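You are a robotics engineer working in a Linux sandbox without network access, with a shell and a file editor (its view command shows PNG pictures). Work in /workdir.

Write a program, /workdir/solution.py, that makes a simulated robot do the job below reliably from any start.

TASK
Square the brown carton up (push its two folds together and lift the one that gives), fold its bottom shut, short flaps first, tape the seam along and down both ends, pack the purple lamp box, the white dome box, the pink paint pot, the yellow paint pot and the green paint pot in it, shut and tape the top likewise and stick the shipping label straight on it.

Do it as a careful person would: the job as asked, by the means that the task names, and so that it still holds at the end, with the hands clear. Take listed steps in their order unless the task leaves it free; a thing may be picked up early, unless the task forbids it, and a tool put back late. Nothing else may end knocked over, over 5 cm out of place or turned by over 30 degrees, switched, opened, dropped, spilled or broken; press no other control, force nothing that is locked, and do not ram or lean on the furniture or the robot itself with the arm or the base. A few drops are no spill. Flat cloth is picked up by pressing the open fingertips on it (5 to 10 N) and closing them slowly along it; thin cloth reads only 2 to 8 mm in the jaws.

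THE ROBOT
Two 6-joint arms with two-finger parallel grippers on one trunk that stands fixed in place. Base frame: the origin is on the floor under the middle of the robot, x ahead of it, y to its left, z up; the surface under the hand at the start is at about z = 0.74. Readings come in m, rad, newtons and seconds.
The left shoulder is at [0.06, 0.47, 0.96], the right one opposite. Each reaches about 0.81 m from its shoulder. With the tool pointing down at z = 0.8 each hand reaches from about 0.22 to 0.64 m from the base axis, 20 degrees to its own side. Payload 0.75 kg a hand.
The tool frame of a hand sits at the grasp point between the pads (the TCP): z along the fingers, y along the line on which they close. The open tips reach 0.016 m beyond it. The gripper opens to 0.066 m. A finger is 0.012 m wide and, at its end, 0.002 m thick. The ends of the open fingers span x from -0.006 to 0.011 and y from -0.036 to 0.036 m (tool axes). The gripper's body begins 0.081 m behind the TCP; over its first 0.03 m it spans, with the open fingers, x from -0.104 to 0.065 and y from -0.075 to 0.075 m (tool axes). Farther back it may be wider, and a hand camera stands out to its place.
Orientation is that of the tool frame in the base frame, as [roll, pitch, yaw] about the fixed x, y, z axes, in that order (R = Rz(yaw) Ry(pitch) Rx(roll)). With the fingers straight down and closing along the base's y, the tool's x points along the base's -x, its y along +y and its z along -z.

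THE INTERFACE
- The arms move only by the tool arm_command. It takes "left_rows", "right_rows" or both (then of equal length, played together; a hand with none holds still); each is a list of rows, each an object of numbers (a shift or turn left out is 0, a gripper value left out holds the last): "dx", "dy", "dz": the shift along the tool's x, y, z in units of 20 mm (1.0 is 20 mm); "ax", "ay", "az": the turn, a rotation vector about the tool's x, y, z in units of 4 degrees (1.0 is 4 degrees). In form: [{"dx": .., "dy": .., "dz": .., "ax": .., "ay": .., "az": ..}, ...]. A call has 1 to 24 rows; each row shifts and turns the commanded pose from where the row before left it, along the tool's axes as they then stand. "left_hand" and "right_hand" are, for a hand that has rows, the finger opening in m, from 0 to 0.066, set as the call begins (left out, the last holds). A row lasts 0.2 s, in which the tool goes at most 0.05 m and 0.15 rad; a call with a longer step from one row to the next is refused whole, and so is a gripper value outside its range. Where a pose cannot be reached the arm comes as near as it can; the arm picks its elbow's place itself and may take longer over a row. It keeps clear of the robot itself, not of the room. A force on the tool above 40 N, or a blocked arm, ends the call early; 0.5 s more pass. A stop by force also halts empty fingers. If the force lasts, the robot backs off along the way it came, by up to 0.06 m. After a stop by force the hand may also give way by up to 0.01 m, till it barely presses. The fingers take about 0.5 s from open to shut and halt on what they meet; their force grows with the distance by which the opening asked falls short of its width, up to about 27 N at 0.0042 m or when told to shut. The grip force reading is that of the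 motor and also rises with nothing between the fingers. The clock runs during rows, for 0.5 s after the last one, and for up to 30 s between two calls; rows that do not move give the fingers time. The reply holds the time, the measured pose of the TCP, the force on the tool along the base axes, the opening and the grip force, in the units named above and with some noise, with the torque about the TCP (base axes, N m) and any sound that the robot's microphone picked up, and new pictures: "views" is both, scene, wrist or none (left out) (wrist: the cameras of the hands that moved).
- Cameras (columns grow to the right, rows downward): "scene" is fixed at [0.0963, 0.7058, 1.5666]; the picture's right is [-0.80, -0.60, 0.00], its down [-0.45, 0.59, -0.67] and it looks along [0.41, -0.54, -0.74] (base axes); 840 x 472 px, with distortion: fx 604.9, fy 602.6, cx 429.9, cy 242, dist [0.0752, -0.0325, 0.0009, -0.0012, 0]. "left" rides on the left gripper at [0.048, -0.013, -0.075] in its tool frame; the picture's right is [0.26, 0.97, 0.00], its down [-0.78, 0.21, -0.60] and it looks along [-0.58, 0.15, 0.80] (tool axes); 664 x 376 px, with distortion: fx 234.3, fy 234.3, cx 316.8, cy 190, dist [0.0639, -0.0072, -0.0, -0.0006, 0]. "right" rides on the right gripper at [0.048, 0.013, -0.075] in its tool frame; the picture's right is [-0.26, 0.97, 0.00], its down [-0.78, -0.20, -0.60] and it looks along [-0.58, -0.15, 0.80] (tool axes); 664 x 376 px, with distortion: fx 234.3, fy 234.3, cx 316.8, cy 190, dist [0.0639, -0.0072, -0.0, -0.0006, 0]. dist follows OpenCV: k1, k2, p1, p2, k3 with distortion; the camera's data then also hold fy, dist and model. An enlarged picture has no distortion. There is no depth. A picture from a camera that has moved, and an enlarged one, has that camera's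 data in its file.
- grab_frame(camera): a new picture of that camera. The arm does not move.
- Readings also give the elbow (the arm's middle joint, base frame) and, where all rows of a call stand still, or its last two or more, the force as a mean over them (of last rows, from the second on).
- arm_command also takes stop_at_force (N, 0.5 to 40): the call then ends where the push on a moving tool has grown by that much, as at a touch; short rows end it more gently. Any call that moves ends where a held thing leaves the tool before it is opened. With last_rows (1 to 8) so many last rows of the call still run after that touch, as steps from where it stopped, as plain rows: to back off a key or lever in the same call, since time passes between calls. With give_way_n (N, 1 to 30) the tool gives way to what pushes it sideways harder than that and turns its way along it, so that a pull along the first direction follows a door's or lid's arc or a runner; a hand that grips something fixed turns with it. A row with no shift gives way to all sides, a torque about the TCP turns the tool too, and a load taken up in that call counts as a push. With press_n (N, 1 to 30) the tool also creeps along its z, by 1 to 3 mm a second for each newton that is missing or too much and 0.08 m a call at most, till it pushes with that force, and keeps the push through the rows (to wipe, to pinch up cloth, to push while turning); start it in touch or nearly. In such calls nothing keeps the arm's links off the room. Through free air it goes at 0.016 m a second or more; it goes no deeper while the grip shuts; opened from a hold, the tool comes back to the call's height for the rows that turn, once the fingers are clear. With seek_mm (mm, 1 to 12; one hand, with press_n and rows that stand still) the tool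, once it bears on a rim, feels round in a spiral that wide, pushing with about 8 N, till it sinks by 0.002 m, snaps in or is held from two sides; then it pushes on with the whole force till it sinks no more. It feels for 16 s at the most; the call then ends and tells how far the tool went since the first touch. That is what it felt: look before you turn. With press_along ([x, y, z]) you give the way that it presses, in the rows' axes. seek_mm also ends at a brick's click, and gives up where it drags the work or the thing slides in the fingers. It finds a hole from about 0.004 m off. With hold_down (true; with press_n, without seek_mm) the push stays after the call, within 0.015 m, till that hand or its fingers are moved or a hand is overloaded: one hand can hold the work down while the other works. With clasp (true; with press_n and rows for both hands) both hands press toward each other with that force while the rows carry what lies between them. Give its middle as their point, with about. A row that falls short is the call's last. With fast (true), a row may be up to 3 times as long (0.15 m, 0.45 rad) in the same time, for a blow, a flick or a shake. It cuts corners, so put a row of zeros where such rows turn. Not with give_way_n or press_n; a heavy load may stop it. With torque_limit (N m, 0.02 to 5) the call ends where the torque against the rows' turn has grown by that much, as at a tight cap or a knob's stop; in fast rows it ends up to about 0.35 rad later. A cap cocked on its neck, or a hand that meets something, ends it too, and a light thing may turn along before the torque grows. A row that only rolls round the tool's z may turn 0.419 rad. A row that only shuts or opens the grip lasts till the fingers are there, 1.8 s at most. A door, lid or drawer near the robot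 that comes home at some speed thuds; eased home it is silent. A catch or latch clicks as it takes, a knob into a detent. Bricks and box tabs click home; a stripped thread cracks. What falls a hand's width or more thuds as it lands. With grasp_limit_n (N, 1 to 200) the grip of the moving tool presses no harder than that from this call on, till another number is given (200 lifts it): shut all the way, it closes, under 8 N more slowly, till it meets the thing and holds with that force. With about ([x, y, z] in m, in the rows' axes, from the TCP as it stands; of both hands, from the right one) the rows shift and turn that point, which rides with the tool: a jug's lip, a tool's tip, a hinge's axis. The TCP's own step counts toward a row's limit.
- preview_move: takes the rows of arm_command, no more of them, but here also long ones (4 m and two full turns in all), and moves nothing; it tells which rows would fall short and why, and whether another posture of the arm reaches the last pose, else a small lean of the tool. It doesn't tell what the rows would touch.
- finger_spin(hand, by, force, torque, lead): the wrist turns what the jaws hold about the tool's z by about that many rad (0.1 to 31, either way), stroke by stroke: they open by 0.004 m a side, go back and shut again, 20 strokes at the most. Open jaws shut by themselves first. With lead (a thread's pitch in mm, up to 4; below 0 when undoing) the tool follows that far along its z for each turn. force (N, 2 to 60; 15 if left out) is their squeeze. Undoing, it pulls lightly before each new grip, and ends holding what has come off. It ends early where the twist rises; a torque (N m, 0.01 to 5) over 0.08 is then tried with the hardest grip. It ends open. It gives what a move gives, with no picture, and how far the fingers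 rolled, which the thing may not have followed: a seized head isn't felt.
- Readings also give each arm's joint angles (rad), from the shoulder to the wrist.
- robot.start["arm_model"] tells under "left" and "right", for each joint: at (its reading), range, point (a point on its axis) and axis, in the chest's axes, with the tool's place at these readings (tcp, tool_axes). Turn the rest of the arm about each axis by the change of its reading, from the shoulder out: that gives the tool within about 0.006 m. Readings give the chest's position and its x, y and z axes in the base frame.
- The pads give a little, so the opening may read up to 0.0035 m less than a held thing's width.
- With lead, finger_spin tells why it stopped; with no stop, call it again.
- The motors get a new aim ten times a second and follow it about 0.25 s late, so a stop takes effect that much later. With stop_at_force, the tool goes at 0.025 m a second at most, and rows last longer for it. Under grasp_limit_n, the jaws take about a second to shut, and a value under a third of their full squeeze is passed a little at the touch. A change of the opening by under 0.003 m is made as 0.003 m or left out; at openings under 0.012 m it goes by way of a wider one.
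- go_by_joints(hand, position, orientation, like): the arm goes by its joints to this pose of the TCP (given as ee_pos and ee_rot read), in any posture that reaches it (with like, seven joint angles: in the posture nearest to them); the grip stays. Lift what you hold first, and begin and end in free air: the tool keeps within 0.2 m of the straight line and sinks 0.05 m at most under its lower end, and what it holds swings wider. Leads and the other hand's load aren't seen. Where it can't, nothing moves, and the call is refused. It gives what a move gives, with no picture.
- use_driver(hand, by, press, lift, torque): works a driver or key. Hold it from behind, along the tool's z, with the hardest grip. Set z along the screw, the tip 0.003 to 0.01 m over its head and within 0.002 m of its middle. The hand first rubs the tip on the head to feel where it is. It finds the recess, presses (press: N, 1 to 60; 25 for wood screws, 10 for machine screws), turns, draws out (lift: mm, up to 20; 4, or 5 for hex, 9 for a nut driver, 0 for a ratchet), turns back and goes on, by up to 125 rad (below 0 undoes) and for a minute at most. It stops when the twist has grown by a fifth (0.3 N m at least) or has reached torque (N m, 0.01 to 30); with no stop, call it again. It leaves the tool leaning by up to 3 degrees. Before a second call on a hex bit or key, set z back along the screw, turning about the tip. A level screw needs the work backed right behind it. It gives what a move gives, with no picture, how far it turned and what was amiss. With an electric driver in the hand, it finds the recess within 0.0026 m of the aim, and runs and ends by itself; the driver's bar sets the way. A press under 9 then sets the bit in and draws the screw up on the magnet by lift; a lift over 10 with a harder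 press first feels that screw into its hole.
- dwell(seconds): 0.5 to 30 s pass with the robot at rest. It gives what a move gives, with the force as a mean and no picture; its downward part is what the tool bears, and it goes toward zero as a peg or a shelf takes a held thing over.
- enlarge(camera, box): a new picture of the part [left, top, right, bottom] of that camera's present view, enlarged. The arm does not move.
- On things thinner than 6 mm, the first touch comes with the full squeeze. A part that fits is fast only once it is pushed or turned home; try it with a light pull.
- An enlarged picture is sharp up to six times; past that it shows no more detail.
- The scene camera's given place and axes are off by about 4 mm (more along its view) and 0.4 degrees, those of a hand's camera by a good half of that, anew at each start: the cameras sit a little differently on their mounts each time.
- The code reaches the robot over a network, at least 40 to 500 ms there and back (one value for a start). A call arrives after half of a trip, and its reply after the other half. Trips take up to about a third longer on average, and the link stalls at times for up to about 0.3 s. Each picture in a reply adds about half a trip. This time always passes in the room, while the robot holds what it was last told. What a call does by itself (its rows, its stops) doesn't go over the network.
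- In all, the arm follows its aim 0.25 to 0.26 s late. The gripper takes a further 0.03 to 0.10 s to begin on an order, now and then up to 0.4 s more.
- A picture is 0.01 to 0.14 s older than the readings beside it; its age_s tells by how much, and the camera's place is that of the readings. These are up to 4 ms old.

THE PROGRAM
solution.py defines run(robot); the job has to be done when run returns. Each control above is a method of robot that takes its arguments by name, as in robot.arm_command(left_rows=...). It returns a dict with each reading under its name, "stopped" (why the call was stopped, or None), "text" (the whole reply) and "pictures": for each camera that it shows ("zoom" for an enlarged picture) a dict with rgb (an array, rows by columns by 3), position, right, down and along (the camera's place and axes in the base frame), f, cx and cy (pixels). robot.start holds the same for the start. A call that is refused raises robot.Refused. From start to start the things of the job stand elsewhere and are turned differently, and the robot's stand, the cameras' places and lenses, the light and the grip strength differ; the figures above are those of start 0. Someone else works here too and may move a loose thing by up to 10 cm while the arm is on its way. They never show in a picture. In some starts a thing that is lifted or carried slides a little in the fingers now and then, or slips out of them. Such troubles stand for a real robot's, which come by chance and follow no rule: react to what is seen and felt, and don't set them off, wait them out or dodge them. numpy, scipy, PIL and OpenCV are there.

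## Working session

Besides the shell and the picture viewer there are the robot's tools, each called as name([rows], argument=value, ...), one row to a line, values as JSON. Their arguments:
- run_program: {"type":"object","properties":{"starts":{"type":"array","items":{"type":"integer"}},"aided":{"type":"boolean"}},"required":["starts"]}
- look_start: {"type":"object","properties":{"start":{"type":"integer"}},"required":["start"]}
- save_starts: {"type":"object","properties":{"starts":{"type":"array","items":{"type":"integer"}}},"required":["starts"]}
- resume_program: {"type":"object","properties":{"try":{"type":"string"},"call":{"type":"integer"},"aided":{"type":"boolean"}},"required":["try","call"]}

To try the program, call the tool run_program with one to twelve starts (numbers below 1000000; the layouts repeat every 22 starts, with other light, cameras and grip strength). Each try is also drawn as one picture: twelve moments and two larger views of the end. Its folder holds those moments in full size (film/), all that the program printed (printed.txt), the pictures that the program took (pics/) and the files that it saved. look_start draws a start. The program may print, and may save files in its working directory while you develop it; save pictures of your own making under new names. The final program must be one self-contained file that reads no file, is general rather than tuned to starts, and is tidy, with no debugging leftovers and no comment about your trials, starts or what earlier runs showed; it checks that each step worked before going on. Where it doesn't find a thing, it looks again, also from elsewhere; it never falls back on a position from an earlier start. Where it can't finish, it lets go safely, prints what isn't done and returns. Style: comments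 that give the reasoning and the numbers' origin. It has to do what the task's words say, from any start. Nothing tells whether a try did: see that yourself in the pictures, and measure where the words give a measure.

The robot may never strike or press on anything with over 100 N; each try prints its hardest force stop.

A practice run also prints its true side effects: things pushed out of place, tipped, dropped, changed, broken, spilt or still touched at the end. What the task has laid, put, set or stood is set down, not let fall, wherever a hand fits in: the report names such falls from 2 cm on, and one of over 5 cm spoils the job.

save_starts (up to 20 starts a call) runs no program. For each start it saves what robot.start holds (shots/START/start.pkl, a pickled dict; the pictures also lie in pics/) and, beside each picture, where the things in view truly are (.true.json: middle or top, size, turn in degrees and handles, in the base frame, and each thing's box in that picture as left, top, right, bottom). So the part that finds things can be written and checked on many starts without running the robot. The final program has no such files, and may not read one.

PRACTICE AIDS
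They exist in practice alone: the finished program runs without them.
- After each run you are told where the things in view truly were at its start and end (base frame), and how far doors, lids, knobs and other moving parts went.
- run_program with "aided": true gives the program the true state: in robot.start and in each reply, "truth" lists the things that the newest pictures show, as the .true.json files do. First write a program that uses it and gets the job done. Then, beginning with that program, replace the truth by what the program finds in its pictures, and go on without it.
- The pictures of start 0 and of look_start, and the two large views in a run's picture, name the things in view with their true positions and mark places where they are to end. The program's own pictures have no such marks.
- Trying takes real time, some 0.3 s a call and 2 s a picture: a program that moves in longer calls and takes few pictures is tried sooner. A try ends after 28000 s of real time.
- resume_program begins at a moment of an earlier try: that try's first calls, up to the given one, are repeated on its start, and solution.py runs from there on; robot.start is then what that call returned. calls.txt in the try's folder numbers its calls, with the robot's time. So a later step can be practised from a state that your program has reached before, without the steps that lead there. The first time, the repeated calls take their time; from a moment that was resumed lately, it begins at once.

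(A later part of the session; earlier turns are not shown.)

```bash
cd /workdir; ls; wc -l src/*; cat src/f_see.py
```

```text
bak
dev
pics
runs
shots
solution.py
src
st
start0
v
     6 src/0_head.txt
   274 src/a_core.py
   231 src/b_rig.py
   127 src/c_carton.py
   148 src/d_calib.py
   220 src/e_plan.py
   271 src/f_see.py
   291 src/g_cell.py
   215 src/h_carry.py
   231 src/i_square.py
   173 src/j_turn.py
    86 src/k_flaps.py
   272 src/l_tape.py
    96 src/m_label.py
    93 src/p_job.py
  2734 total


# ---------------------------------------------------------- finding things
# A thing is known by the colour and the outline of its top. Sizes (mm) are measured on pictures.

SIZES = {"lamp": (105, 36, 32), "dome": (52, 52, 40), "pink": (46, 46, 40), "yellow": (46, 46, 40),
         "green": (46, 46, 40), "label": (76, 114, 0)}
POTS = ("pink", "yellow", "green")
ITEMS = ("lamp", "dome", *POTS)
HEIGHTS = {"gun": 0.029, "label": 0.075, **{name: SIZES[name][2] / 2000 for name in ITEMS}}
SYMMETRY = {"lamp": 180, "dome": 90, "pink": 5, "yellow": 5, "green": 5, "label": 180, "gun": 360}
# Hue (degrees), how far it may be off, and the least saturation. The other things are white.
COLOURS = {"pink": (-23, 14, 0.3), "yellow": (48, 9, 0.42), "green": (136, 25, 0.24), "lamp": (270, 22, 0.16), "gun": (2, 9, 0.25)}


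def rectangle(x, y, top, drop):
    """An outline as rows of point, outward direction and the depth of the side below it."""
    rows = []
    for out in (X, Y, -X, -Y):
        along = np.cross(Z, out)
        half = vec(np.ptp(x), np.ptp(y), 0) / 2000
        length = abs(along @ half) - 0.004
        for t in np.linspace(-length, length, int(length / 0.004) + 3):
            rows.append(np.r_[vec(np.mean(x), np.mean(y), top) / 1000 + out * half + along * t, out, drop / 1000])
    return np.array(rows)


def circle(x, y, top, radius, angles=np.arange(0, 360, 15)):
    out = turn(Z, angles) @ X
    return np.c_[(vec(x, y, top) + out * radius) / 1000, out, np.zeros(len(out))]


OUTLINES = {name: rectangle((-a / 2, a / 2), (-b / 2, b / 2), c / 2, c) for name, (a, b, c) in SIZES.items()}
OUTLINES.update({pot: circle(0, 0, 20, 16.5) for pot in POTS})
OUTLINES["gun"] = np.r_[rectangle((-153, -23.5), (-28.5, -6), 16, 42), circle(35, 9.3, 26, 35.5)]
ANCHORS = {"gun": vec(-0.088, -0.017, 0)}        # the gun's coloured patch is its handle


def likeness(view, name):
    """A picture that steps up by about 1 from the surroundings to a thing's colour."""
    rgb = cv2.GaussianBlur(view.rgb.astype(np.float32) / 255, (0, 0), 0.7)
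    if name not in COLOURS:
        return np.log(np.maximum(rgb.min(2), 0.2)) / 0.4
    hue, spread, least = COLOURS[name]
    h, s, v = cv2.split(cv2.cvtColor(rgb, cv2.COLOR_RGB2HSV))
    near = (spread - np.abs((h - hue + 180) % 360 - 180)) / 4
    return 1.5 * np.clip(np.min([near + 0.5, (s - least) / 0.16 + 0.5, (v - 0.18) / 0.1], axis=0), 0, 1)


def patches(view, name, image, height):
    """The middles of the patches in a picture that could be this thing, with its middle at that height."""
    top, found = height + OUTLINES[name][0, 2], []
    area = 0.003 if name == "gun" else np.prod(np.ptp(OUTLINES[name][:, :2], axis=0))
    for level in [0.7] if name in COLOURS else np.log([0.8, 0.62, 0.48]) / 0.4:
        mask = cv2.morphologyEx((image > level).astype(np.uint8), cv2.MORPH_OPEN, np.ones((2, 2)))
        for contour in cv2.findContours(mask, cv2.RETR_EXTERNAL, cv2.CHAIN_APPROX_SIMPLE)[0]:
            hull = cv2.convexHull(contour)[:, 0]
            if len(hull) > 3 and (view.rays(hull)[:, 2] < -0.1).all():
                (x, y), sides, _ = cv2.minAreaRect(view.at_height(hull, top)[:, :2].astype(np.float32))
                if (0.3 < np.prod(sides) / area < (8 if name in POTS else 4) and 0.19 < x < 0.8 and abs(y) < 0.8
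                        and all(np.hypot(x - p[0], y - p[1]) > 0.01 for p in found)):
                    found.append(vec(x, y, height))
    return found


def contrast(view, images, outline, poses, width):
    """For each pose, how much of the outline has a likeness just within it and not just without."""
    points, out = poses[:, None](outline[:, :3]), apply(poses.R[:, None], outline[:, 3:6])
    # A side that faces the camera may have the colour too, so there the thing ends at the side's foot.
    faced = ((view.pose.p - points) * out).sum(-1) > 0
    inner, outer = (view.project(p.reshape(-1, 3)) for p in (
        points - out * width, points + out * width - Z * (faced * outline[:, 6])[..., None]))
    steps = np.max([view.sample(image, inner) - view.sample(image, outer) for image in images], axis=0).reshape(faced.shape)
    # A fifth of the outline may be off the picture at no loss.
    return np.nansum(np.tanh(steps), axis=1) / np.maximum(np.isfinite(steps).sum(1), 0.8 * len(outline))


def fit_thing(view, images, name, middle):
    """The pose near this middle at which the thing's outline fits best, and how well (0 to 1)."""
    outline, anchor = OUTLINES[name], ANCHORS.get(name, np.zeros(3))
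    pixel = np.linalg.norm(middle - view.pose.p) / view.focal[0]
    yaw, yaws = 0.0, np.arange(0, SYMMETRY[name], 6.0) if name not in POTS else np.zeros(1)
    for step in (0.005, 0.002, 0.001, 0.0005):
        dx, dy, turns = grid(np.arange(-3, 4) * step, np.arange(-3, 4) * step, yaw + yaws)
        poses = Pose(middle + np.c_[dx, dy, 0 * dx], turn(Z, turns))
        best = contrast(view, images, outline, poses * Pose(-anchor), max(step, pixel)).argmax()
        middle, yaw, yaws = poses.p[best], turns[best], np.arange(-3, 4) * step * 300 * (len(yaws) > 1)
    if name == "label":
        yaw = yaw % 180 - 180         # its free end, along its -y, is the one toward the robot
    pose = Pose(middle, turn(Z, yaw)) * Pose(-anchor)
    return contrast(view, images, outline, pose[None], max(0.002, 1.5 * pixel))[0], pose


def find_thing(name, views, last=None, may_lie=False):
    """The thing's pose from the view that shows it best, or None. It is likelier to be near its last pose."""
    best, height = (0.5, None), last.p[2] if last and not tipped(last) else TABLE + HEIGHTS[name]
    for view in views:
        image = likeness(view, name)
        fits = [fit_thing(view, [image], name, middle) for middle in patches(view, name, image, height)]
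        if last:
            fits.append(fit_thing(view, [image], name, last(ANCHORS.get(name, np.zeros(3)))))
        if last and name in COLOURS and max(fit for fit, _ in fits) < 0.75:
            # Glare bleaches a glossy top, so where the thing was, white may stand in for its colour.
            fit, pose = fit_thing(view, [image, likeness(view, "white")], name, last(ANCHORS.get(name, np.zeros(3))))
            fits.append((fit - 0.15, pose))
        for fit, pose in fits:
            best = max(best, (fit - (last.gap(pose)[0] if last else 0), pose), key=lambda found: found[0])
    # From near by, the top of a pot that stands fits by 0.9.
    lying = may_lie and name in POTS and best[0] < 0.7 and find_tipped_pot(name, views, last)
    if lying:
        return lying
    if last and best[1]:
        alike = best[1] * Pose(R=turn(Z, np.arange(0, 360, SYMMETRY[name])))
        return alike[np.argmax(alike.R[:, :, 0] @ last.R[:, 0])]
    return best[1]


def pot_surface():
    """Points 4 mm apart all over a pot, the outward direction at each, and which may be coloured and which black."""
    rows = [circle(0, 0, z, 22.5, np.arange(0, 360, 10)) for z in range(-18, 19, 4)]
    for end, radius in zip(*grid([-1, 1], range(2, 23, 4))):
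        rows.append(circle(0, 0, 20 * end, radius, np.linspace(0, 360, int(1.6 * radius), endpoint=False)))
        rows[-1][:, 3:6] = Z * end
    points, out = np.concatenate(rows)[:, :3], np.concatenate(rows)[:, 3:6]
    # The lid is black but for a disc on its top, and so is a label on part of the side.
    coloured = (points[:, 2] < 0.009) | (np.hypot(*points.T[:2]) < 0.0165)
    return points, out, coloured, ~coloured | (out[:, 2] == 0)


def tipped(pose):
    return pose.R[2, 2] < 0.7


def find_tipped_pot(name, views, last):
    """The pose of a pot that lies on its side not far from its last place, or None if it does not."""
    points, out, coloured, black = pot_surface()
    images = [likeness(view, name) for view in views]
    spots = [(spot, view, image) for view, image in zip(views, images) for spot in patches(view, name, image, TABLE + 0.005)]
    if not spots:
        return None
    spot, view, image = min(spots, key=lambda found: np.linalg.norm(found[0] - last.p) + 0.02 * (not found[1].inside(
        found[1].project(found[0]), 40).all()))
    shade = view.rgb.max(2).astype(np.float32)
    dark = np.clip(3 - 5 * shade / np.nanmedian(view.sample(shade, view.project(spot + circle(0, 0, 0, 55)[:, :3]))), -1, 1)

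    def fit(height, R, yaws):
        """How much of its visible surface has the right colour at best, as a share of its outline's 1900 square mm."""
        middle, yaw = vec(*spot[:2], TABLE + height), 0.0
        for step in (0.01, 0.004, 0.001):
            dx, dy, turns = grid(np.arange(-3, 4) * step, np.arange(-3, 4) * step, yaw + yaws)
            poses = Pose(middle + np.c_[dx, dy, 0 * dx], turn(Z, turns) @ R)
            uv = view.project(poses[:, None](points).reshape(-1, 3)).reshape(len(dx), -1, 2)
            right = np.maximum(np.where(coloured, np.minimum(view.sample(image, uv) / 0.6 - 1, 1), -1),
                               np.where(black, view.sample(dark, uv) * np.where(coloured, 0.5, 0.8), -1))
            fits = np.nansum(right * np.maximum(apply(poses.R[:, None], out) @ unit(view.pose.p - middle), 0), 1) * 16 / 1900
            best = fits.argmax()
            middle, yaw, yaws = poses.p[best], turns[best], np.arange(-3, 4) * step * 500 * (len(yaws) > 1)
        return fits[best], poses[best]
    (standing, _), (lying, pose) = fit(0.02, np.eye(3), np.zeros(1)), fit(0.023, turn(Y, 90), np.arange(0, 360, 20))
    log("tipped?", name, round(standing, 2), round(lying, 2), pose.p)
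    return pose if lying > max(0.5, standing + 0.1) else None


def find_notice(views):
    """The foot of the instruction sheet at the back of the table: white, 420 mm wide, leaning back by 15 degrees."""
    foot = np.array([(0, y, 0, -1, 0, 0, 0) for y in np.linspace(-0.205, 0.205, 30)])
    sides = np.array([(0.26 * up, k * 0.21, 0.97 * up, 0, k, 0, 0) for k in (-1, 1) for up in np.linspace(0.01, 0.12, 8)])
    x, y, yaw = grid(np.arange(0.55, 0.95, 0.005), np.arange(-0.2, 0.21, 0.04), np.arange(-20, 21, 2))
    poses, images = Pose(np.c_[x, y, 0 * x + TABLE], turn(Z, yaw)), [[likeness(view, "white")] for view in views]
    fits = np.max([contrast(view, image, foot, poses, 0.005) for view, image in zip(views, images)], axis=0)
    if fits.max() < 0.5:
        return None
    # The foot gives the line that it stands on, and the sides its place along that line.
    poses = poses[fits.argmax()] * Pose(np.outer(np.arange(-0.2, 0.2, 0.004), Y))
    return poses[np.argmax(sum(contrast(view, image, np.r_[foot, sides, sides], poses, 0.008) for view, image in zip(views, images)))]


# ------------------------------------------------------- finding the carton

class Silhouette:
    """A view's card-coloured pixels, redrawn as a small picture without distortion round a point."""
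    SIZE, FIELD = 256, 0.3            # pixels, and metres to either side of that point

    def __init__(self, view, middle, backdrop, covers, things):
        """backdrop is a view of the same camera with the carton painted out.

        covers are boxes that may hide card, and things are boxes that may also look like it."""
        self.eye = Pose(view.pose.p, axes_zy(middle - view.pose.p, -Z))
        self.focal = self.SIZE / 2 * np.linalg.norm(middle - view.pose.p) / self.FIELD
        self.card, lit = self.redraw(view)
        front = [slab for slab in covers + things if np.linalg.norm(slab.pose.p - self.eye.p) < np.linalg.norm(middle - self.eye.p) + 0.15]
        hidden, alike = (cv2.dilate(mask, np.ones((5, 5))) for mask in (
            self.draw(front), np.maximum(self.draw(things), np.minimum(2 * self.redraw(backdrop)[0], 1))))
        # Brown proves nothing in front of wood or tape; its lack proves nothing in deep shade or behind something.
        self.known = self.card * (1 - alike) + (1 - self.card) * cv2.erode(lit, np.ones((3, 3))) * (1 - hidden)

    def redraw(self, view):
        """How brown and how well lit each pixel is, from 0 to 1."""
        row, column = grid(*[(np.arange(self.SIZE) - self.SIZE / 2) / self.focal] * 2)
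        uv = view.project(self.eye(np.c_[column, row, 0 * row + 1])).reshape(self.SIZE, self.SIZE, 2).astype(np.float32)
        layers = np.dstack([(brownness(view.rgb) - 0.2) / 0.3, view.rgb.max(2) / 20 - 1]).clip(0, 1).astype(np.float32)
        return cv2.split(cv2.remap(cv2.GaussianBlur(layers, (0, 0), 0.4 * view.focal[0] / self.focal), uv, None, cv2.INTER_LINEAR))

    def draw(self, slabs, scale=1.0, fine=3):
        picture = np.zeros((self.SIZE * fine,) * 2, np.uint8)
        for corners in self.eye.inv()(np.array([slab.corners() for slab in slabs]).reshape(-1, 8, 3)):
            if corners[:, 2].min() > 0.02:
                uv = (corners[:, :2] / corners[:, 2:] * self.focal * scale + self.SIZE / 2 + 0.5) * fine - 0.5
                cv2.fillConvexPoly(picture, cv2.convexHull(np.rint(uv * 16).astype(np.int32)), 255, cv2.LINE_8, 4)
        return cv2.resize(picture, (self.SIZE,) * 2, interpolation=cv2.INTER_AREA).astype(np.float32) / 255

    def misfit(self, slabs, scale, blur):
        difference = cv2.GaussianBlur(((self.draw(slabs, scale) - self.card) * self.known).astype(np.float32), (0, 0), blur)
        return difference[::int(blur), ::int(blur)].ravel() * int(blur)

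    def disagreement(self, carton):
        """The area where the carton is drawn on no card, or card is left over beside it, as a share of its own."""
        drawn = self.draw(carton.slabs())
        near = cv2.dilate(drawn, np.ones((21, 21))) * self.known
        return ((np.abs(drawn - self.card) > 0.6) * near).sum() / ((drawn * np.maximum(self.known, 0.4)).sum() + 1)


def fit_carton(carton, silhouette):
    """Slide, turn and shear the carton, and swing its upper flaps, till it covers just the card in the picture."""
    def varied(x):
        pose = carton.pose.turned(Z, x[2], carton.middle.p).shifted((x[0] / 1000, x[1] / 1000, 0))
        return Carton(pose, opened + x[3] * shears, carton.flaps).folded(
            {flap: carton.flaps[flap] + angle for flap, angle in zip(free, x[5:])})

    def misfit(x, blur):
        # The camera's distance may be 2 % off, so the drawing's scale is left free too.
        return silhouette.misfit(varied(x).slabs(), 1 + x[4] / 100, blur)

    # A flap that is shut, or a short one that has not been touched, is known well enough.
    free = [(wall, carton.end_up) for wall in WALLS
            if carton.stands and carton.flaps[wall, carton.end_up] not in ((90,) if wall in LONG_WALLS else (0, 90))]
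    shears = carton.opened > FLAT
    # There is a weak pull toward what is expected; a tube that is taped or has been stood up is square within 2 degrees.
    opened, firm = (89.5, 2.5) if carton.shut or (carton.stands and abs(carton.opened - 90) < 10) else (carton.opened, 0.1)
    x, steps = np.zeros(5 + len(free)), np.r_[2, 2, 0.8, 1, 0.5, [2] * len(free)]
    stiffness = np.r_[0.001, 0.001, 0.003, firm, 2, [0.02] * len(free)]
    for blur in (12, 12, 8, 8, 5, 0, 3, 3, 1.5, 1.5):
        if not blur:
            # A flap that is far from where it should be gives no slope to follow, so each is tried all round.
            for k, flap in enumerate(free, 5):
                tries = np.r_[x[k], np.arange(-70, 100, 15) - carton.flaps[flap]]
                x[k] = min(tries, key=lambda a: np.sum(misfit(np.r_[x[:k], a, x[k + 1:]], 3) ** 2) + stiffness[k] * a * a)
            continue
        now = misfit(x, blur)
        slopes = np.array([misfit(x + step, blur) - misfit(x - step, blur) for step in np.diag(steps)]) / (2 * steps[:, None])
        held = stiffness + (np.arange(len(x)) > 2) * 100 * (blur > 5)
        x -= np.linalg.solve(slopes @ slopes.T + np.diag(held), slopes @ now + stiffness * x)
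    return varied(x)


def seek_carton(carton, silhouette):
    """Guesses for a carton that is not as it was left: tipped a quarter turn, swung, sheared and slid."""
    guesses, score = [], (2 * silhouette.card - 1) * silhouette.known
    for tip, yaw, opened in zip(*grid([0, -90, 90], np.arange(-60, 61, 20), [SQUARE] if carton.shut else [FLAT, 20, 45, 70, 90, 110])):
        guess = Carton(Pose(R=turn(Z, yaw) @ carton.pose.R @ turn(X, tip)), opened, carton.flaps)
        if not carton.shut and max(guess.pose.R[2, 1], -guess.pose.R[2, 2]) < 0.7:
            continue                  # an open tube looks the same either way up
        lowest = min(slab.corners()[:, 2].min() for slab in guess.slabs())
        guess.pose = guess.pose.shifted((carton.middle.p - guess.middle.p) * [1, 1, 0] + Z * (TABLE - lowest))
        match = cv2.matchTemplate(np.pad(score, 56), silhouette.draw(guess.slabs()), cv2.TM_CCORR)
        row, column = np.array(np.unravel_index(match.argmax(), match.shape)) - 56
        ray = silhouette.eye.R @ vec(column, row, silhouette.focal)
        spot = silhouette.eye.p + ray * (carton.middle.p - silhouette.eye.p)[2] / ray[2]
        guess.pose = guess.pose.shifted(spot - carton.middle.p)
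        guesses.append((match.max(), guess))
    return [guess for _, guess in sorted(guesses, key=lambda found: -found[0])[:6]]
```

```bash
cd /workdir; cat src/g_cell.py src/c_carton.py
```

```text
# ------------------------------------------------------------ the work cell

CAMERA = vec(0.048, 0, -0.075)    # where a hand's camera sits, in the tool's frame

GUN = [block((-153, -22), (-29, -6), (-22, 18)), block((-17, 91), (-28, 46), (-29, 29)),
       block((0, 74), (-45, 63), (-29, 29)), block((-40, 95), (-47, 20), (-29, -25)),
       block((80, 122), (-56, 20), (-29, 27)), block((116, 152), (-66, -27), (-29, 27))]
ROLLER = vec(0.140, -0.054, 0)    # its radius is 12 mm
PARTS = {name: [Slab(Pose(), np.array(size) / 2000)] for name, size in SIZES.items()}
PARTS["gun"] = GUN
PARTS["feeder"] = [block((-60, 60), (-33, 85), (-75, -1))]       # in the frame of its label
PARTS["notice"] = [block((0, 100), (-215, 215), (0, 300), Pose(R=turn(Y, 15)))]
PARTS.update({pot: [Slab(Pose(R=turn(Z, a)), (0.023, 0.0095, 0.02)) for a in (0, 45, 90, 135)] for pot in POTS})


def placed(pose, slabs):
    return [Slab(pose * slab.pose, slab.half, slab.name) for slab in slabs]


def leanings(most=60, step=10, spin=15):
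    """Tool axes that lean up to `most` degrees any way from straight down, at any roll."""
    a, b, roll = grid(np.arange(-most, most + 1, step), np.arange(-most, most + 1, step), np.arange(0, 360, spin))
    near = np.hypot(a, b) <= most
    return from_rotvec(np.radians(np.c_[a, b, 0 * a][near])) @ turn(Z, roll[near]) @ DOWN


def tip_at(point, R):
    return Pose(point - R @ TIP, R)


def touching(point, push, R, opening=0.0):
    """The tool's pose when the foremost corner of its fingertips just touches a face."""
    corner = 0.0055 * np.abs(R[..., 0] @ push) + (opening / 2 + 0.002) * np.abs(R[..., 1] @ push)
    return tip_at(point - corner[..., None] * push, R)


def lookouts(hand):
    """Postures from which a hand's camera sees its side of the table."""
    side = vec(1, -SENSE[hand], 1)
    return [postures(hand, viewing(hand, p * side, target * side, roll))[0]
            for p, target, roll in (((0.36, 0.36, 1.0), (0.5, 0.38, TABLE), 0), ((0.42, 0.3, 1.02), (0.47, 0.5, TABLE), -70))]


# The fingers take the gun's handle as near the roll as they fit, to keep the lever of its weight short.
GUN_PINCH = vec(-0.033, -0.017, -0.007)
GUN_GRIP = tip_at(GUN_PINCH, DOWN @ turn(Z, 180))


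class Cell(Rig):
    """The robot with what it knows of the things round it."""

    def __init__(self, robot):
        super().__init__(robot)
        self.blank()

    def blank(self):
        self.things = {}
        self.packed = {}              # the things in and on the carton, in the frame of its deck
        self.carton = None
        self.room = list(ROOM)
        self.gun_held = GUN_GRIP.inv()
        self.gun_home = None
        self.strip_laid = False       # whether the present taping has got as far as the cut
        self.leeway = 0.0             # how much of the model's margin is given up, once no way is found with it
        self.glimpses = {}            # where the scene camera last showed each thing
        self.overlooked = None        # a thing that a hand's camera missed, though it was where it should be
        self.tries = 0                # how often the present step has failed
        self.fallen = set()           # things that have slipped out of a hand
        self.taken = None             # the pose of the thing last picked up, and the postures above and on it

    def contents(self):
        return [slab for name, pose in self.packed.items() for slab in placed(self.carton.deck * pose, PARTS[name])]

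    def obstacles(self, hand, without=(), other_arm=True):
        slabs = self.room + [slab for name, pose in self.things.items() if name not in without for slab in placed(pose, PARTS[name])]
        if "contents" not in without:
            slabs = slabs + self.contents()
        if self.carton and "carton" not in without:
            slabs = slabs + [slab for slab in self.carton.slabs() if slab.name not in without]
        if other_arm:
            other = self.left if hand == "right" else self.right
            slabs = slabs + self.sweep(other.hand, other.q, max(other.width, 0.02), other.load)
        return slabs

    @staticmethod
    def sweep(hand, q, opening, load=()):
        """The boxes that an arm fills at these postures."""
        shape = Shape.arm(hand, q, opening, load)
        return [Slab(Pose(p, R), half) for ps, Rs in zip(shape.p, shape.R) for p, R, half in zip(ps, Rs, shape.half)]

    def gaps(self, hand, slabs, opening, load=None, tips=0):
        """A function that tells how near an arm comes to these boxes, or to itself, at postures."""
        fixed, load = Shape.of(slabs), self.arms[hand].load if load is None else load

        def least(q):
            shape = Shape.arm(hand, q, opening, load, tips)
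            return np.minimum(shape.gaps(fixed, 0.04) + self.leeway, self_gaps(shape))
        return least

    def go(self, hand, q, opening=None, speed=0.2, spin=38, without=()):
        """Take an arm to a posture by a clear way."""
        arm = self.arms[hand]
        arm.trim = np.zeros(6)
        clear = self.gaps(hand, self.obstacles(hand, without), max(self.opening(hand), opening or 0))

        def gaps(q):
            """The gun has to stay on edge, so tipping it by more than 25 degrees counts as coming close."""
            return np.minimum(clear(q), 0.067 - 0.1 * np.abs(forward(hand, q).R[:, 2, 2])) if arm.carried == "gun" else clear(q)
        for tries_left in (2, 1, 0):
            try:
                return self.travel(hand, route(arm, q, gaps, plain=tries_left == 2), speed=speed, spin=spin, widths={hand: opening})
            except NoWay:
                log("REFUSED", hand, arm.q, q)
                if not tries_left:
                    raise

    def resting(self, hand):
        """A raised posture in which the arm hides least of the table from the scene camera."""
        eye = self.scene.given.p
        table = np.stack(grid(np.arange(0.28, 0.66, 0.06), np.arange(-0.56, 0.57, 0.07), [TABLE]), -1)
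        station = np.stack(grid(np.arange(0.24, 0.61, 0.06), np.arange(-0.18, 0.19, 0.06), [0.8, 1.0]), -1)

        def cost(q):
            slabs = self.sweep(hand, q, OPEN)
            hidden = np.any([slab.crossed(eye, np.r_[table, station], 0.01) for slab in slabs], axis=0)
            return hidden.sum() - 8 * q[0] - 5 * q[1] + 1000 * (min(slab.distance(eye[None])[0] for slab in slabs) < 0.12)
        return min((vec(waist, lean, 1.5 - lean, 0, 1.4, 0) for waist in np.arange(-1.4, 0.3, 0.2) for lean in (-0.3, -0.55, -0.8)), key=cost)

    def park(self, hand, opening=None):
        if np.abs(self.arms[hand].q - self.rests[hand]).max() > 0.2:
            self.go(hand, self.rests[hand], opening)

    def look_from(self, hand, q):
        return self.view(hand, self.move(**{hand: q}, speed=0.2, hold=1, views="wrist")["pictures"][hand])

    def table_views(self):
        return [self.look("scene", block((220, 750), sorted((k * -40, k * 680)), (740, 800)).corners()) for k in (1, -1)]

    def survey(self):
        """Calibrate the arms on the flat carton and find everything on the table."""
        self.rests = {hand: self.resting(hand) for hand in HANDS}
        for hand in HANDS:
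            self.jump(hand, self.arms[hand].q - [0, 0.02, 0, 0, 0, 0])
        for _ in range(3):
            self.move(self.rests["left"], self.rests["right"], speed=0.2)
            whole = self.look("scene")
            place = find_flat_carton(whole)
            if place is None:
                self.rests = {hand: q - [0.3, 0, 0, 0, 0, 0] for hand, q in self.rests.items()}
                continue
            middle = vec(*place[:2], TABLE + 0.01)
            views = [self.look("scene", Slab(Pose(middle), (0.2, 0.27, 0)).corners())]
            sides = [whole] + self.table_views()
            for hand in HANDS:
                views += [self.look_from(hand, q) for q in calibration_postures(self.arms[hand], middle)]
                sides += [self.look_from(hand, q) for q in lookouts(hand)]
                self.move(**{hand: self.rests[hand]}, speed=0.2)
            reads = {hand: arm.q - arm.offset for hand, arm in self.arms.items()}
            calibration = Calibration(self, views, place)
            shares = calibration.fit((45, 30, 18, 10, 5, 3))
            calibration.views = views = views + sides
            calibration.use(calibration.x)
            found = {name: find_thing(name, views[::-1]) for name in OUTLINES}
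            for name in (*POTS, "dome", "label"):
                if found[name]:
                    fits = [(view, *fit_thing(view, [likeness(view, name)], name, found[name].p)) for view in views
                            if view.inside(view.project(found[name].p), 10).all()]
                    top = Z * OUTLINES[name][0, 2]
                    calibration.tie(found[name].p[2] + top[2], [(view, pose.p + top) for view, fit, pose in fits if fit > 0.78])
            log("ties", [len(seen) for _, seen in calibration.sightings], calibration.disagreement().std(), np.round(shares, 2))
            calibration.fit((3, 3))
            log("ties", calibration.disagreement().std(), np.round(calibration.x * calibration.SPREAD, 4))
            self.carton = calibration.use(calibration.x)
            for hand, arm in self.arms.items():
                arm.q = reads[hand] + arm.offset
            self.views = views
            # All views agree on the carton unless it was moved meanwhile.
            if shares.min() > 0.25:
                break
        else:
            raise Trouble("the flat carton was not found")
        self.things = {"notice": notice for notice in [find_notice(sides)] if notice}
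        for name in OUTLINES:
            self.things[name] = find_thing(name, sides) or find_thing(name, views) or self.search(name)
        self.things["feeder"] = self.things["label"]
        self.bound_table()
        self.paint_out(whole)

    def paint_out(self, view):
        """Keep a view of the room without the flat carton, to know what else in it is brown."""
        def area(slab):
            outline = cv2.convexHull(view.project(slab.corners()).astype(np.int32))
            return cv2.fillConvexPoly(np.zeros(view.rgb.shape[:2], np.uint8), outline, 1)[..., None] > 0
        # The carton may hang over the table's edge, and hide the wood there.
        wood = area(block((150, 1000 * self.edge + 40), (-400, 400), (740, 741)))
        hidden = area(block((-220, 220), (0, 10), (-150, 150), self.carton.middle))
        view.rgb = np.where(hidden, np.where(wood, (170, 130, 85), 99), view.rgb).astype(np.uint8)
        self.backdrop = view

    def bound_table(self):
        """The table reaches about as far toward the robot as the things on it; the carton may hang over a little."""
        feet = [slab for name in (*ITEMS, "feeder") for slab in placed(self.things[name], PARTS[name])]
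        self.edge = min([slab.corners()[:, 0].min() for slab in feet] + [slab.corners()[:, 0].min() + 0.015 for slab in self.carton.slabs()])

    def see_carton(self):
        """Measure the carton anew, with the angles of its long upper flaps once it stands."""
        view = self.look("scene", Slab(Pose(self.carton.middle.p), (0.26, 0.32, 0.14)).corners())
        arms = [slab for hand in HANDS for slab in self.sweep(hand, self.joints(hand), self.opening(hand), self.arms[hand].load)]
        things = [slab for name, pose in self.things.items() if name != "notice" for slab in placed(pose, PARTS[name])]
        silhouette = Silhouette(view, self.carton.middle.p, self.backdrop, arms + self.contents(), things)
        fits = [fit_carton(self.carton, silhouette)]
        # A good fit leaves 0.5 to 3 % in dispute.
        if silhouette.disagreement(fits[0]) > 0.035:
            fits += [fit_carton(guess, silhouette) for guess in seek_carton(self.carton, silhouette)]
        carton = min(fits, key=lambda fit: silhouette.disagreement(fit) + 0.02 * (fit is not fits[0]))
        if FLAT != carton.opened < (15 if self.carton.opened == FLAT else 4.5):
            carton = fit_carton(Carton(carton.pose), silhouette)
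        self.saw(view, silhouette, carton)
        if silhouette.disagreement(carton) > 0.09:
            # It may be partly out of the picture, so the next one is taken round where it seems to be.
            self.carton.pose = self.carton.pose.shifted((carton.middle.p - self.carton.middle.p) * [1, 1, 0])
            raise Trouble("the carton is not as it should be")
        self.carton = carton

    def confirm_carton(self):
        """Make sure, just before touching it, that the carton is still where the hands were sent."""
        expected = self.carton
        self.see_carton()
        distance, angle = expected.middle.gap(self.carton.middle)
        # A difference that comes again and again is one between the views, with and without the arms in them.
        if distance > 0.008 + 0.002 * self.tries or angle > 3 + self.tries:
            raise Trouble("the carton was moved")
        self.carton = expected

    def search(self, name, last=None):
        """Look for a thing from everywhere."""
        for hand in HANDS:
            self.park(hand)
        found = find_thing(name, self.table_views(), last)
        for hand in HANDS[::-1] if last and last.p[1] < 0 else HANDS:
            for q in lookouts(hand):
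                if not found:
                    self.go(hand, q)
                    found = find_thing(name, [self.look(hand)], last, may_lie=bool(last))
            self.park(hand)
        if not found:
            raise Trouble(f"the {name} was not found")
        return found

    def see_thing(self, name, hand, in_jaws=False):
        """Measure a thing anew with the camera of the hand that is taking it. Returns its shift."""
        last = self.things[name]
        seen = find_thing(name, [self.look(hand)], last, may_lie=not in_jaws)
        self.saw_thing(name, seen)
        if not seen and (in_jaws or name == self.overlooked):       # the fingers may hide it
            self.overlooked = None
            return Pose()
        self.things[name] = seen or self.search(name, last)
        distance, angle = last.gap(self.things[name])
        self.overlooked = name if not seen and distance < 0.01 else None
        if not seen or distance > 0.01 or angle > 8:
            raise Trouble(f"the {name} was moved")
        return seen * last.inv()

    def look_round(self):
        """With the hands out of the way, see where the carton and the loose things are by now."""
        for hand in HANDS:
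            self.park(hand)
        self.see_carton()
        views = self.table_views()
        for name in OUTLINES:
            if name in self.things and not tipped(self.things[name]):
                last = self.things[name]
                seen = find_thing(name, views, last)
                self.saw_round(name, seen)
                # What this camera has shown before is no news; a hand's camera may have seen better since.
                if seen and min(pose.gap(seen)[0] for pose in (last, self.glimpses.get(name, last))) > 0.007:
                    self.things[name] = seen
                self.glimpses[name] = seen or last
        self.things["feeder"] = self.things.get("label", self.things["feeder"])

    def settle(self, hand):
        """Take out what the joints still lack of their aim."""
        arm = self.arms[hand]
        for _ in range(3):
            if self.at(hand).gap(arm.aim)[0] < 0.0015:
                break
            arm.trim = np.clip(arm.trim + 0.9 * (arm.q - self.joints(hand)), -0.03, 0.03)
            self.play({hand: [arm.q] * 2})


# ------------------------------------------------------- the carton's shape
# Measured on enlarged pictures of the flat carton. Its frame sits in the middle of the inner face
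# of the "front" wall, the long one that lies on the table at first: x runs along that wall to the
# left, y across the tube to the "back" wall, z from the bottom flaps to the top flaps.

LONG, WIDE, BOARD = 0.24, 0.17, 0.004
HALF_LONG_WALL, HALF_SHORT_WALL, FLAP, SLOT = 0.051, 0.047, 0.085, 0.003
DECK, STANDING = HALF_LONG_WALL + BOARD / 2, HALF_LONG_WALL + FLAP     # from the middle to a shut end, an open end
FLAT = 2.0                        # degrees that the flat carton stands open
SQUARE = 89.0                     # and that the squared one does; the play of its flaps leaves it a little short
WALLS = ("front", "left", "back", "right")
LONG_WALLS, SHORT_WALLS = WALLS[::2], WALLS[1::2]
LYING = np.c_[Y, Z, X]            # the frame's axes as the carton lies at first, turned straight


class Slab:
    """A box: its frame and half sizes."""

    def __init__(self, pose, half, name=""):
        self.pose, self.half, self.name = pose, np.array(half, float), name

    def corners(self):
        return self.pose(np.array([[i, j, k] for i in (-1, 1) for j in (-1, 1) for k in (-1, 1)]) * self.half)

    def crossed(self, eye, points, grow=0.0):
        """Whether the sight lines from the eye to the points pass through the box."""
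        o = (eye - self.pose.p) @ self.pose.R
        d = (points - eye) @ self.pose.R
        d = np.where(np.abs(d) < 1e-9, 1e-9, d)
        a, b = (-self.half - grow - o) / d, (self.half + grow - o) / d
        enter, leave = np.minimum(a, b).max(1), np.maximum(a, b).min(1)
        return (enter < leave) & (enter < 1) & (leave > 0)

    def distance(self, points):
        return np.linalg.norm(np.maximum(np.abs((points - self.pose.p) @ self.pose.R) - self.half, 0), axis=1)


class Carton:
    """The carton's place, how far it stands open, and how far each flap is folded in (degrees)."""

    def __init__(self, pose, opened=FLAT, flaps=None):
        self.pose, self.opened = pose, opened
        self.flaps = {(wall, end): 0.0 for wall in WALLS for end in (-1, 1)}
        self.flaps.update(flaps or {})

    def wall(self, name):
        """A wall's frame (x along it, y inward, z up the tube), half length and half height."""
        a = np.radians(self.opened)
        side = vec(-np.cos(a), np.sin(a), 0)
        start, along, length = {
            "front": (-X * LONG / 2, X, LONG), "left": (X * LONG / 2, side, WIDE),
            "back": (X * LONG / 2 + side * WIDE, -X, LONG), "right": (-X * LONG / 2 + side * WIDE, -side, WIDE)}[name]
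        inward = np.cross(Z, along)
        frame = Pose(start + along * length / 2 - inward * BOARD / 2, np.c_[along, inward, Z])
        return self.pose * frame, length / 2, HALF_LONG_WALL if length == LONG else HALF_SHORT_WALL

    def flap(self, name, end):
        """A flap's frame on its crease (z out along the flap, y inward) and half its length."""
        frame, half, height = self.wall(name)
        tilt = turn(X, -self.flaps[name, end])
        return frame * Pose(Z * end * height, tilt if end > 0 else turn(Y, 180) @ tilt), half - SLOT

    def folded(self, flaps):
        return Carton(self.pose, self.opened, {**self.flaps, **flaps})

    @property
    def middle(self):
        """The carton's axes at the middle of the tube."""
        return self.pose * Pose(turn(Z, -self.opened) @ -X * WIDE / 2)

    @property
    def stands(self):
        return abs(self.pose.R[2, 2]) > 0.7

    @property
    def shut(self):
        """Whether the bottom is taped, which also holds the tube square. Only taped flaps are at just 90 degrees."""
        return self.flaps["front", -1] == 90

    @property
    def end_up(self):
        return 1 if self.pose.R[2, 2] > 0 else -1

    @property
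    def deck(self):
        """The middle of the upper end's outside once it is shut: x along the seam, z up."""
        return self.middle * Pose(R=turn(X, 90 - 90 * self.end_up)) * Pose(Z * DECK)

    def slabs(self):
        found = []
        for name in WALLS:
            frame, half, height = self.wall(name)
            found.append(Slab(frame, (half, BOARD / 2, height), (name, 0)))
            for end in (-1, 1):
                frame, half = self.flap(name, end)
                found.append(Slab(frame * Pose(Z * FLAP / 2), (half, BOARD / 2, FLAP / 2), (name, end)))
        return found


def flat_carton(x, y, yaw):
    """The flat carton with the middle of its outline at x, y."""
    R = rot_z(yaw) @ LYING
    return Carton(Pose(vec(x, y, TABLE + BOARD) + R[:, 0] * WIDE / 2, R))


def upright_carton(x, y, yaw, end_up):
    """The squared carton on its open top flaps (end_up -1), or on its shut bottom (end_up 1)."""
    middle = Pose((x, y, TABLE + (DECK if end_up > 0 else STANDING)), rot_z(yaw) @ turn(X, 90 - 90 * end_up))
    shut = {(wall, -1): 90.0 for wall in WALLS} if end_up > 0 else {}
    return Carton(middle * Pose(turn(Z, -SQUARE) @ X * WIDE / 2), SQUARE, shut)


# ------------------------------------------------------------------ colours

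def brownness(rgb):
    """Near 1 on card in any light, near 0 or below on the grey table and the black robot."""
    r, _, b = np.moveaxis(np.asarray(rgb, np.float32), -1, 0)
    # Card reads about (170, 130, 85): half its red is missing in blue, and green lies midway.
    return (r - b) / (r + 20) / 0.42


def card_mask(rgb):
    r, g, b = np.moveaxis(np.asarray(rgb, np.float32), -1, 0)
    share = (g - b) / np.maximum(r - b, 1)
    return (brownness(rgb) > 0.5) & (share > 0.3) & (share < 0.8) & (r > 45)
```

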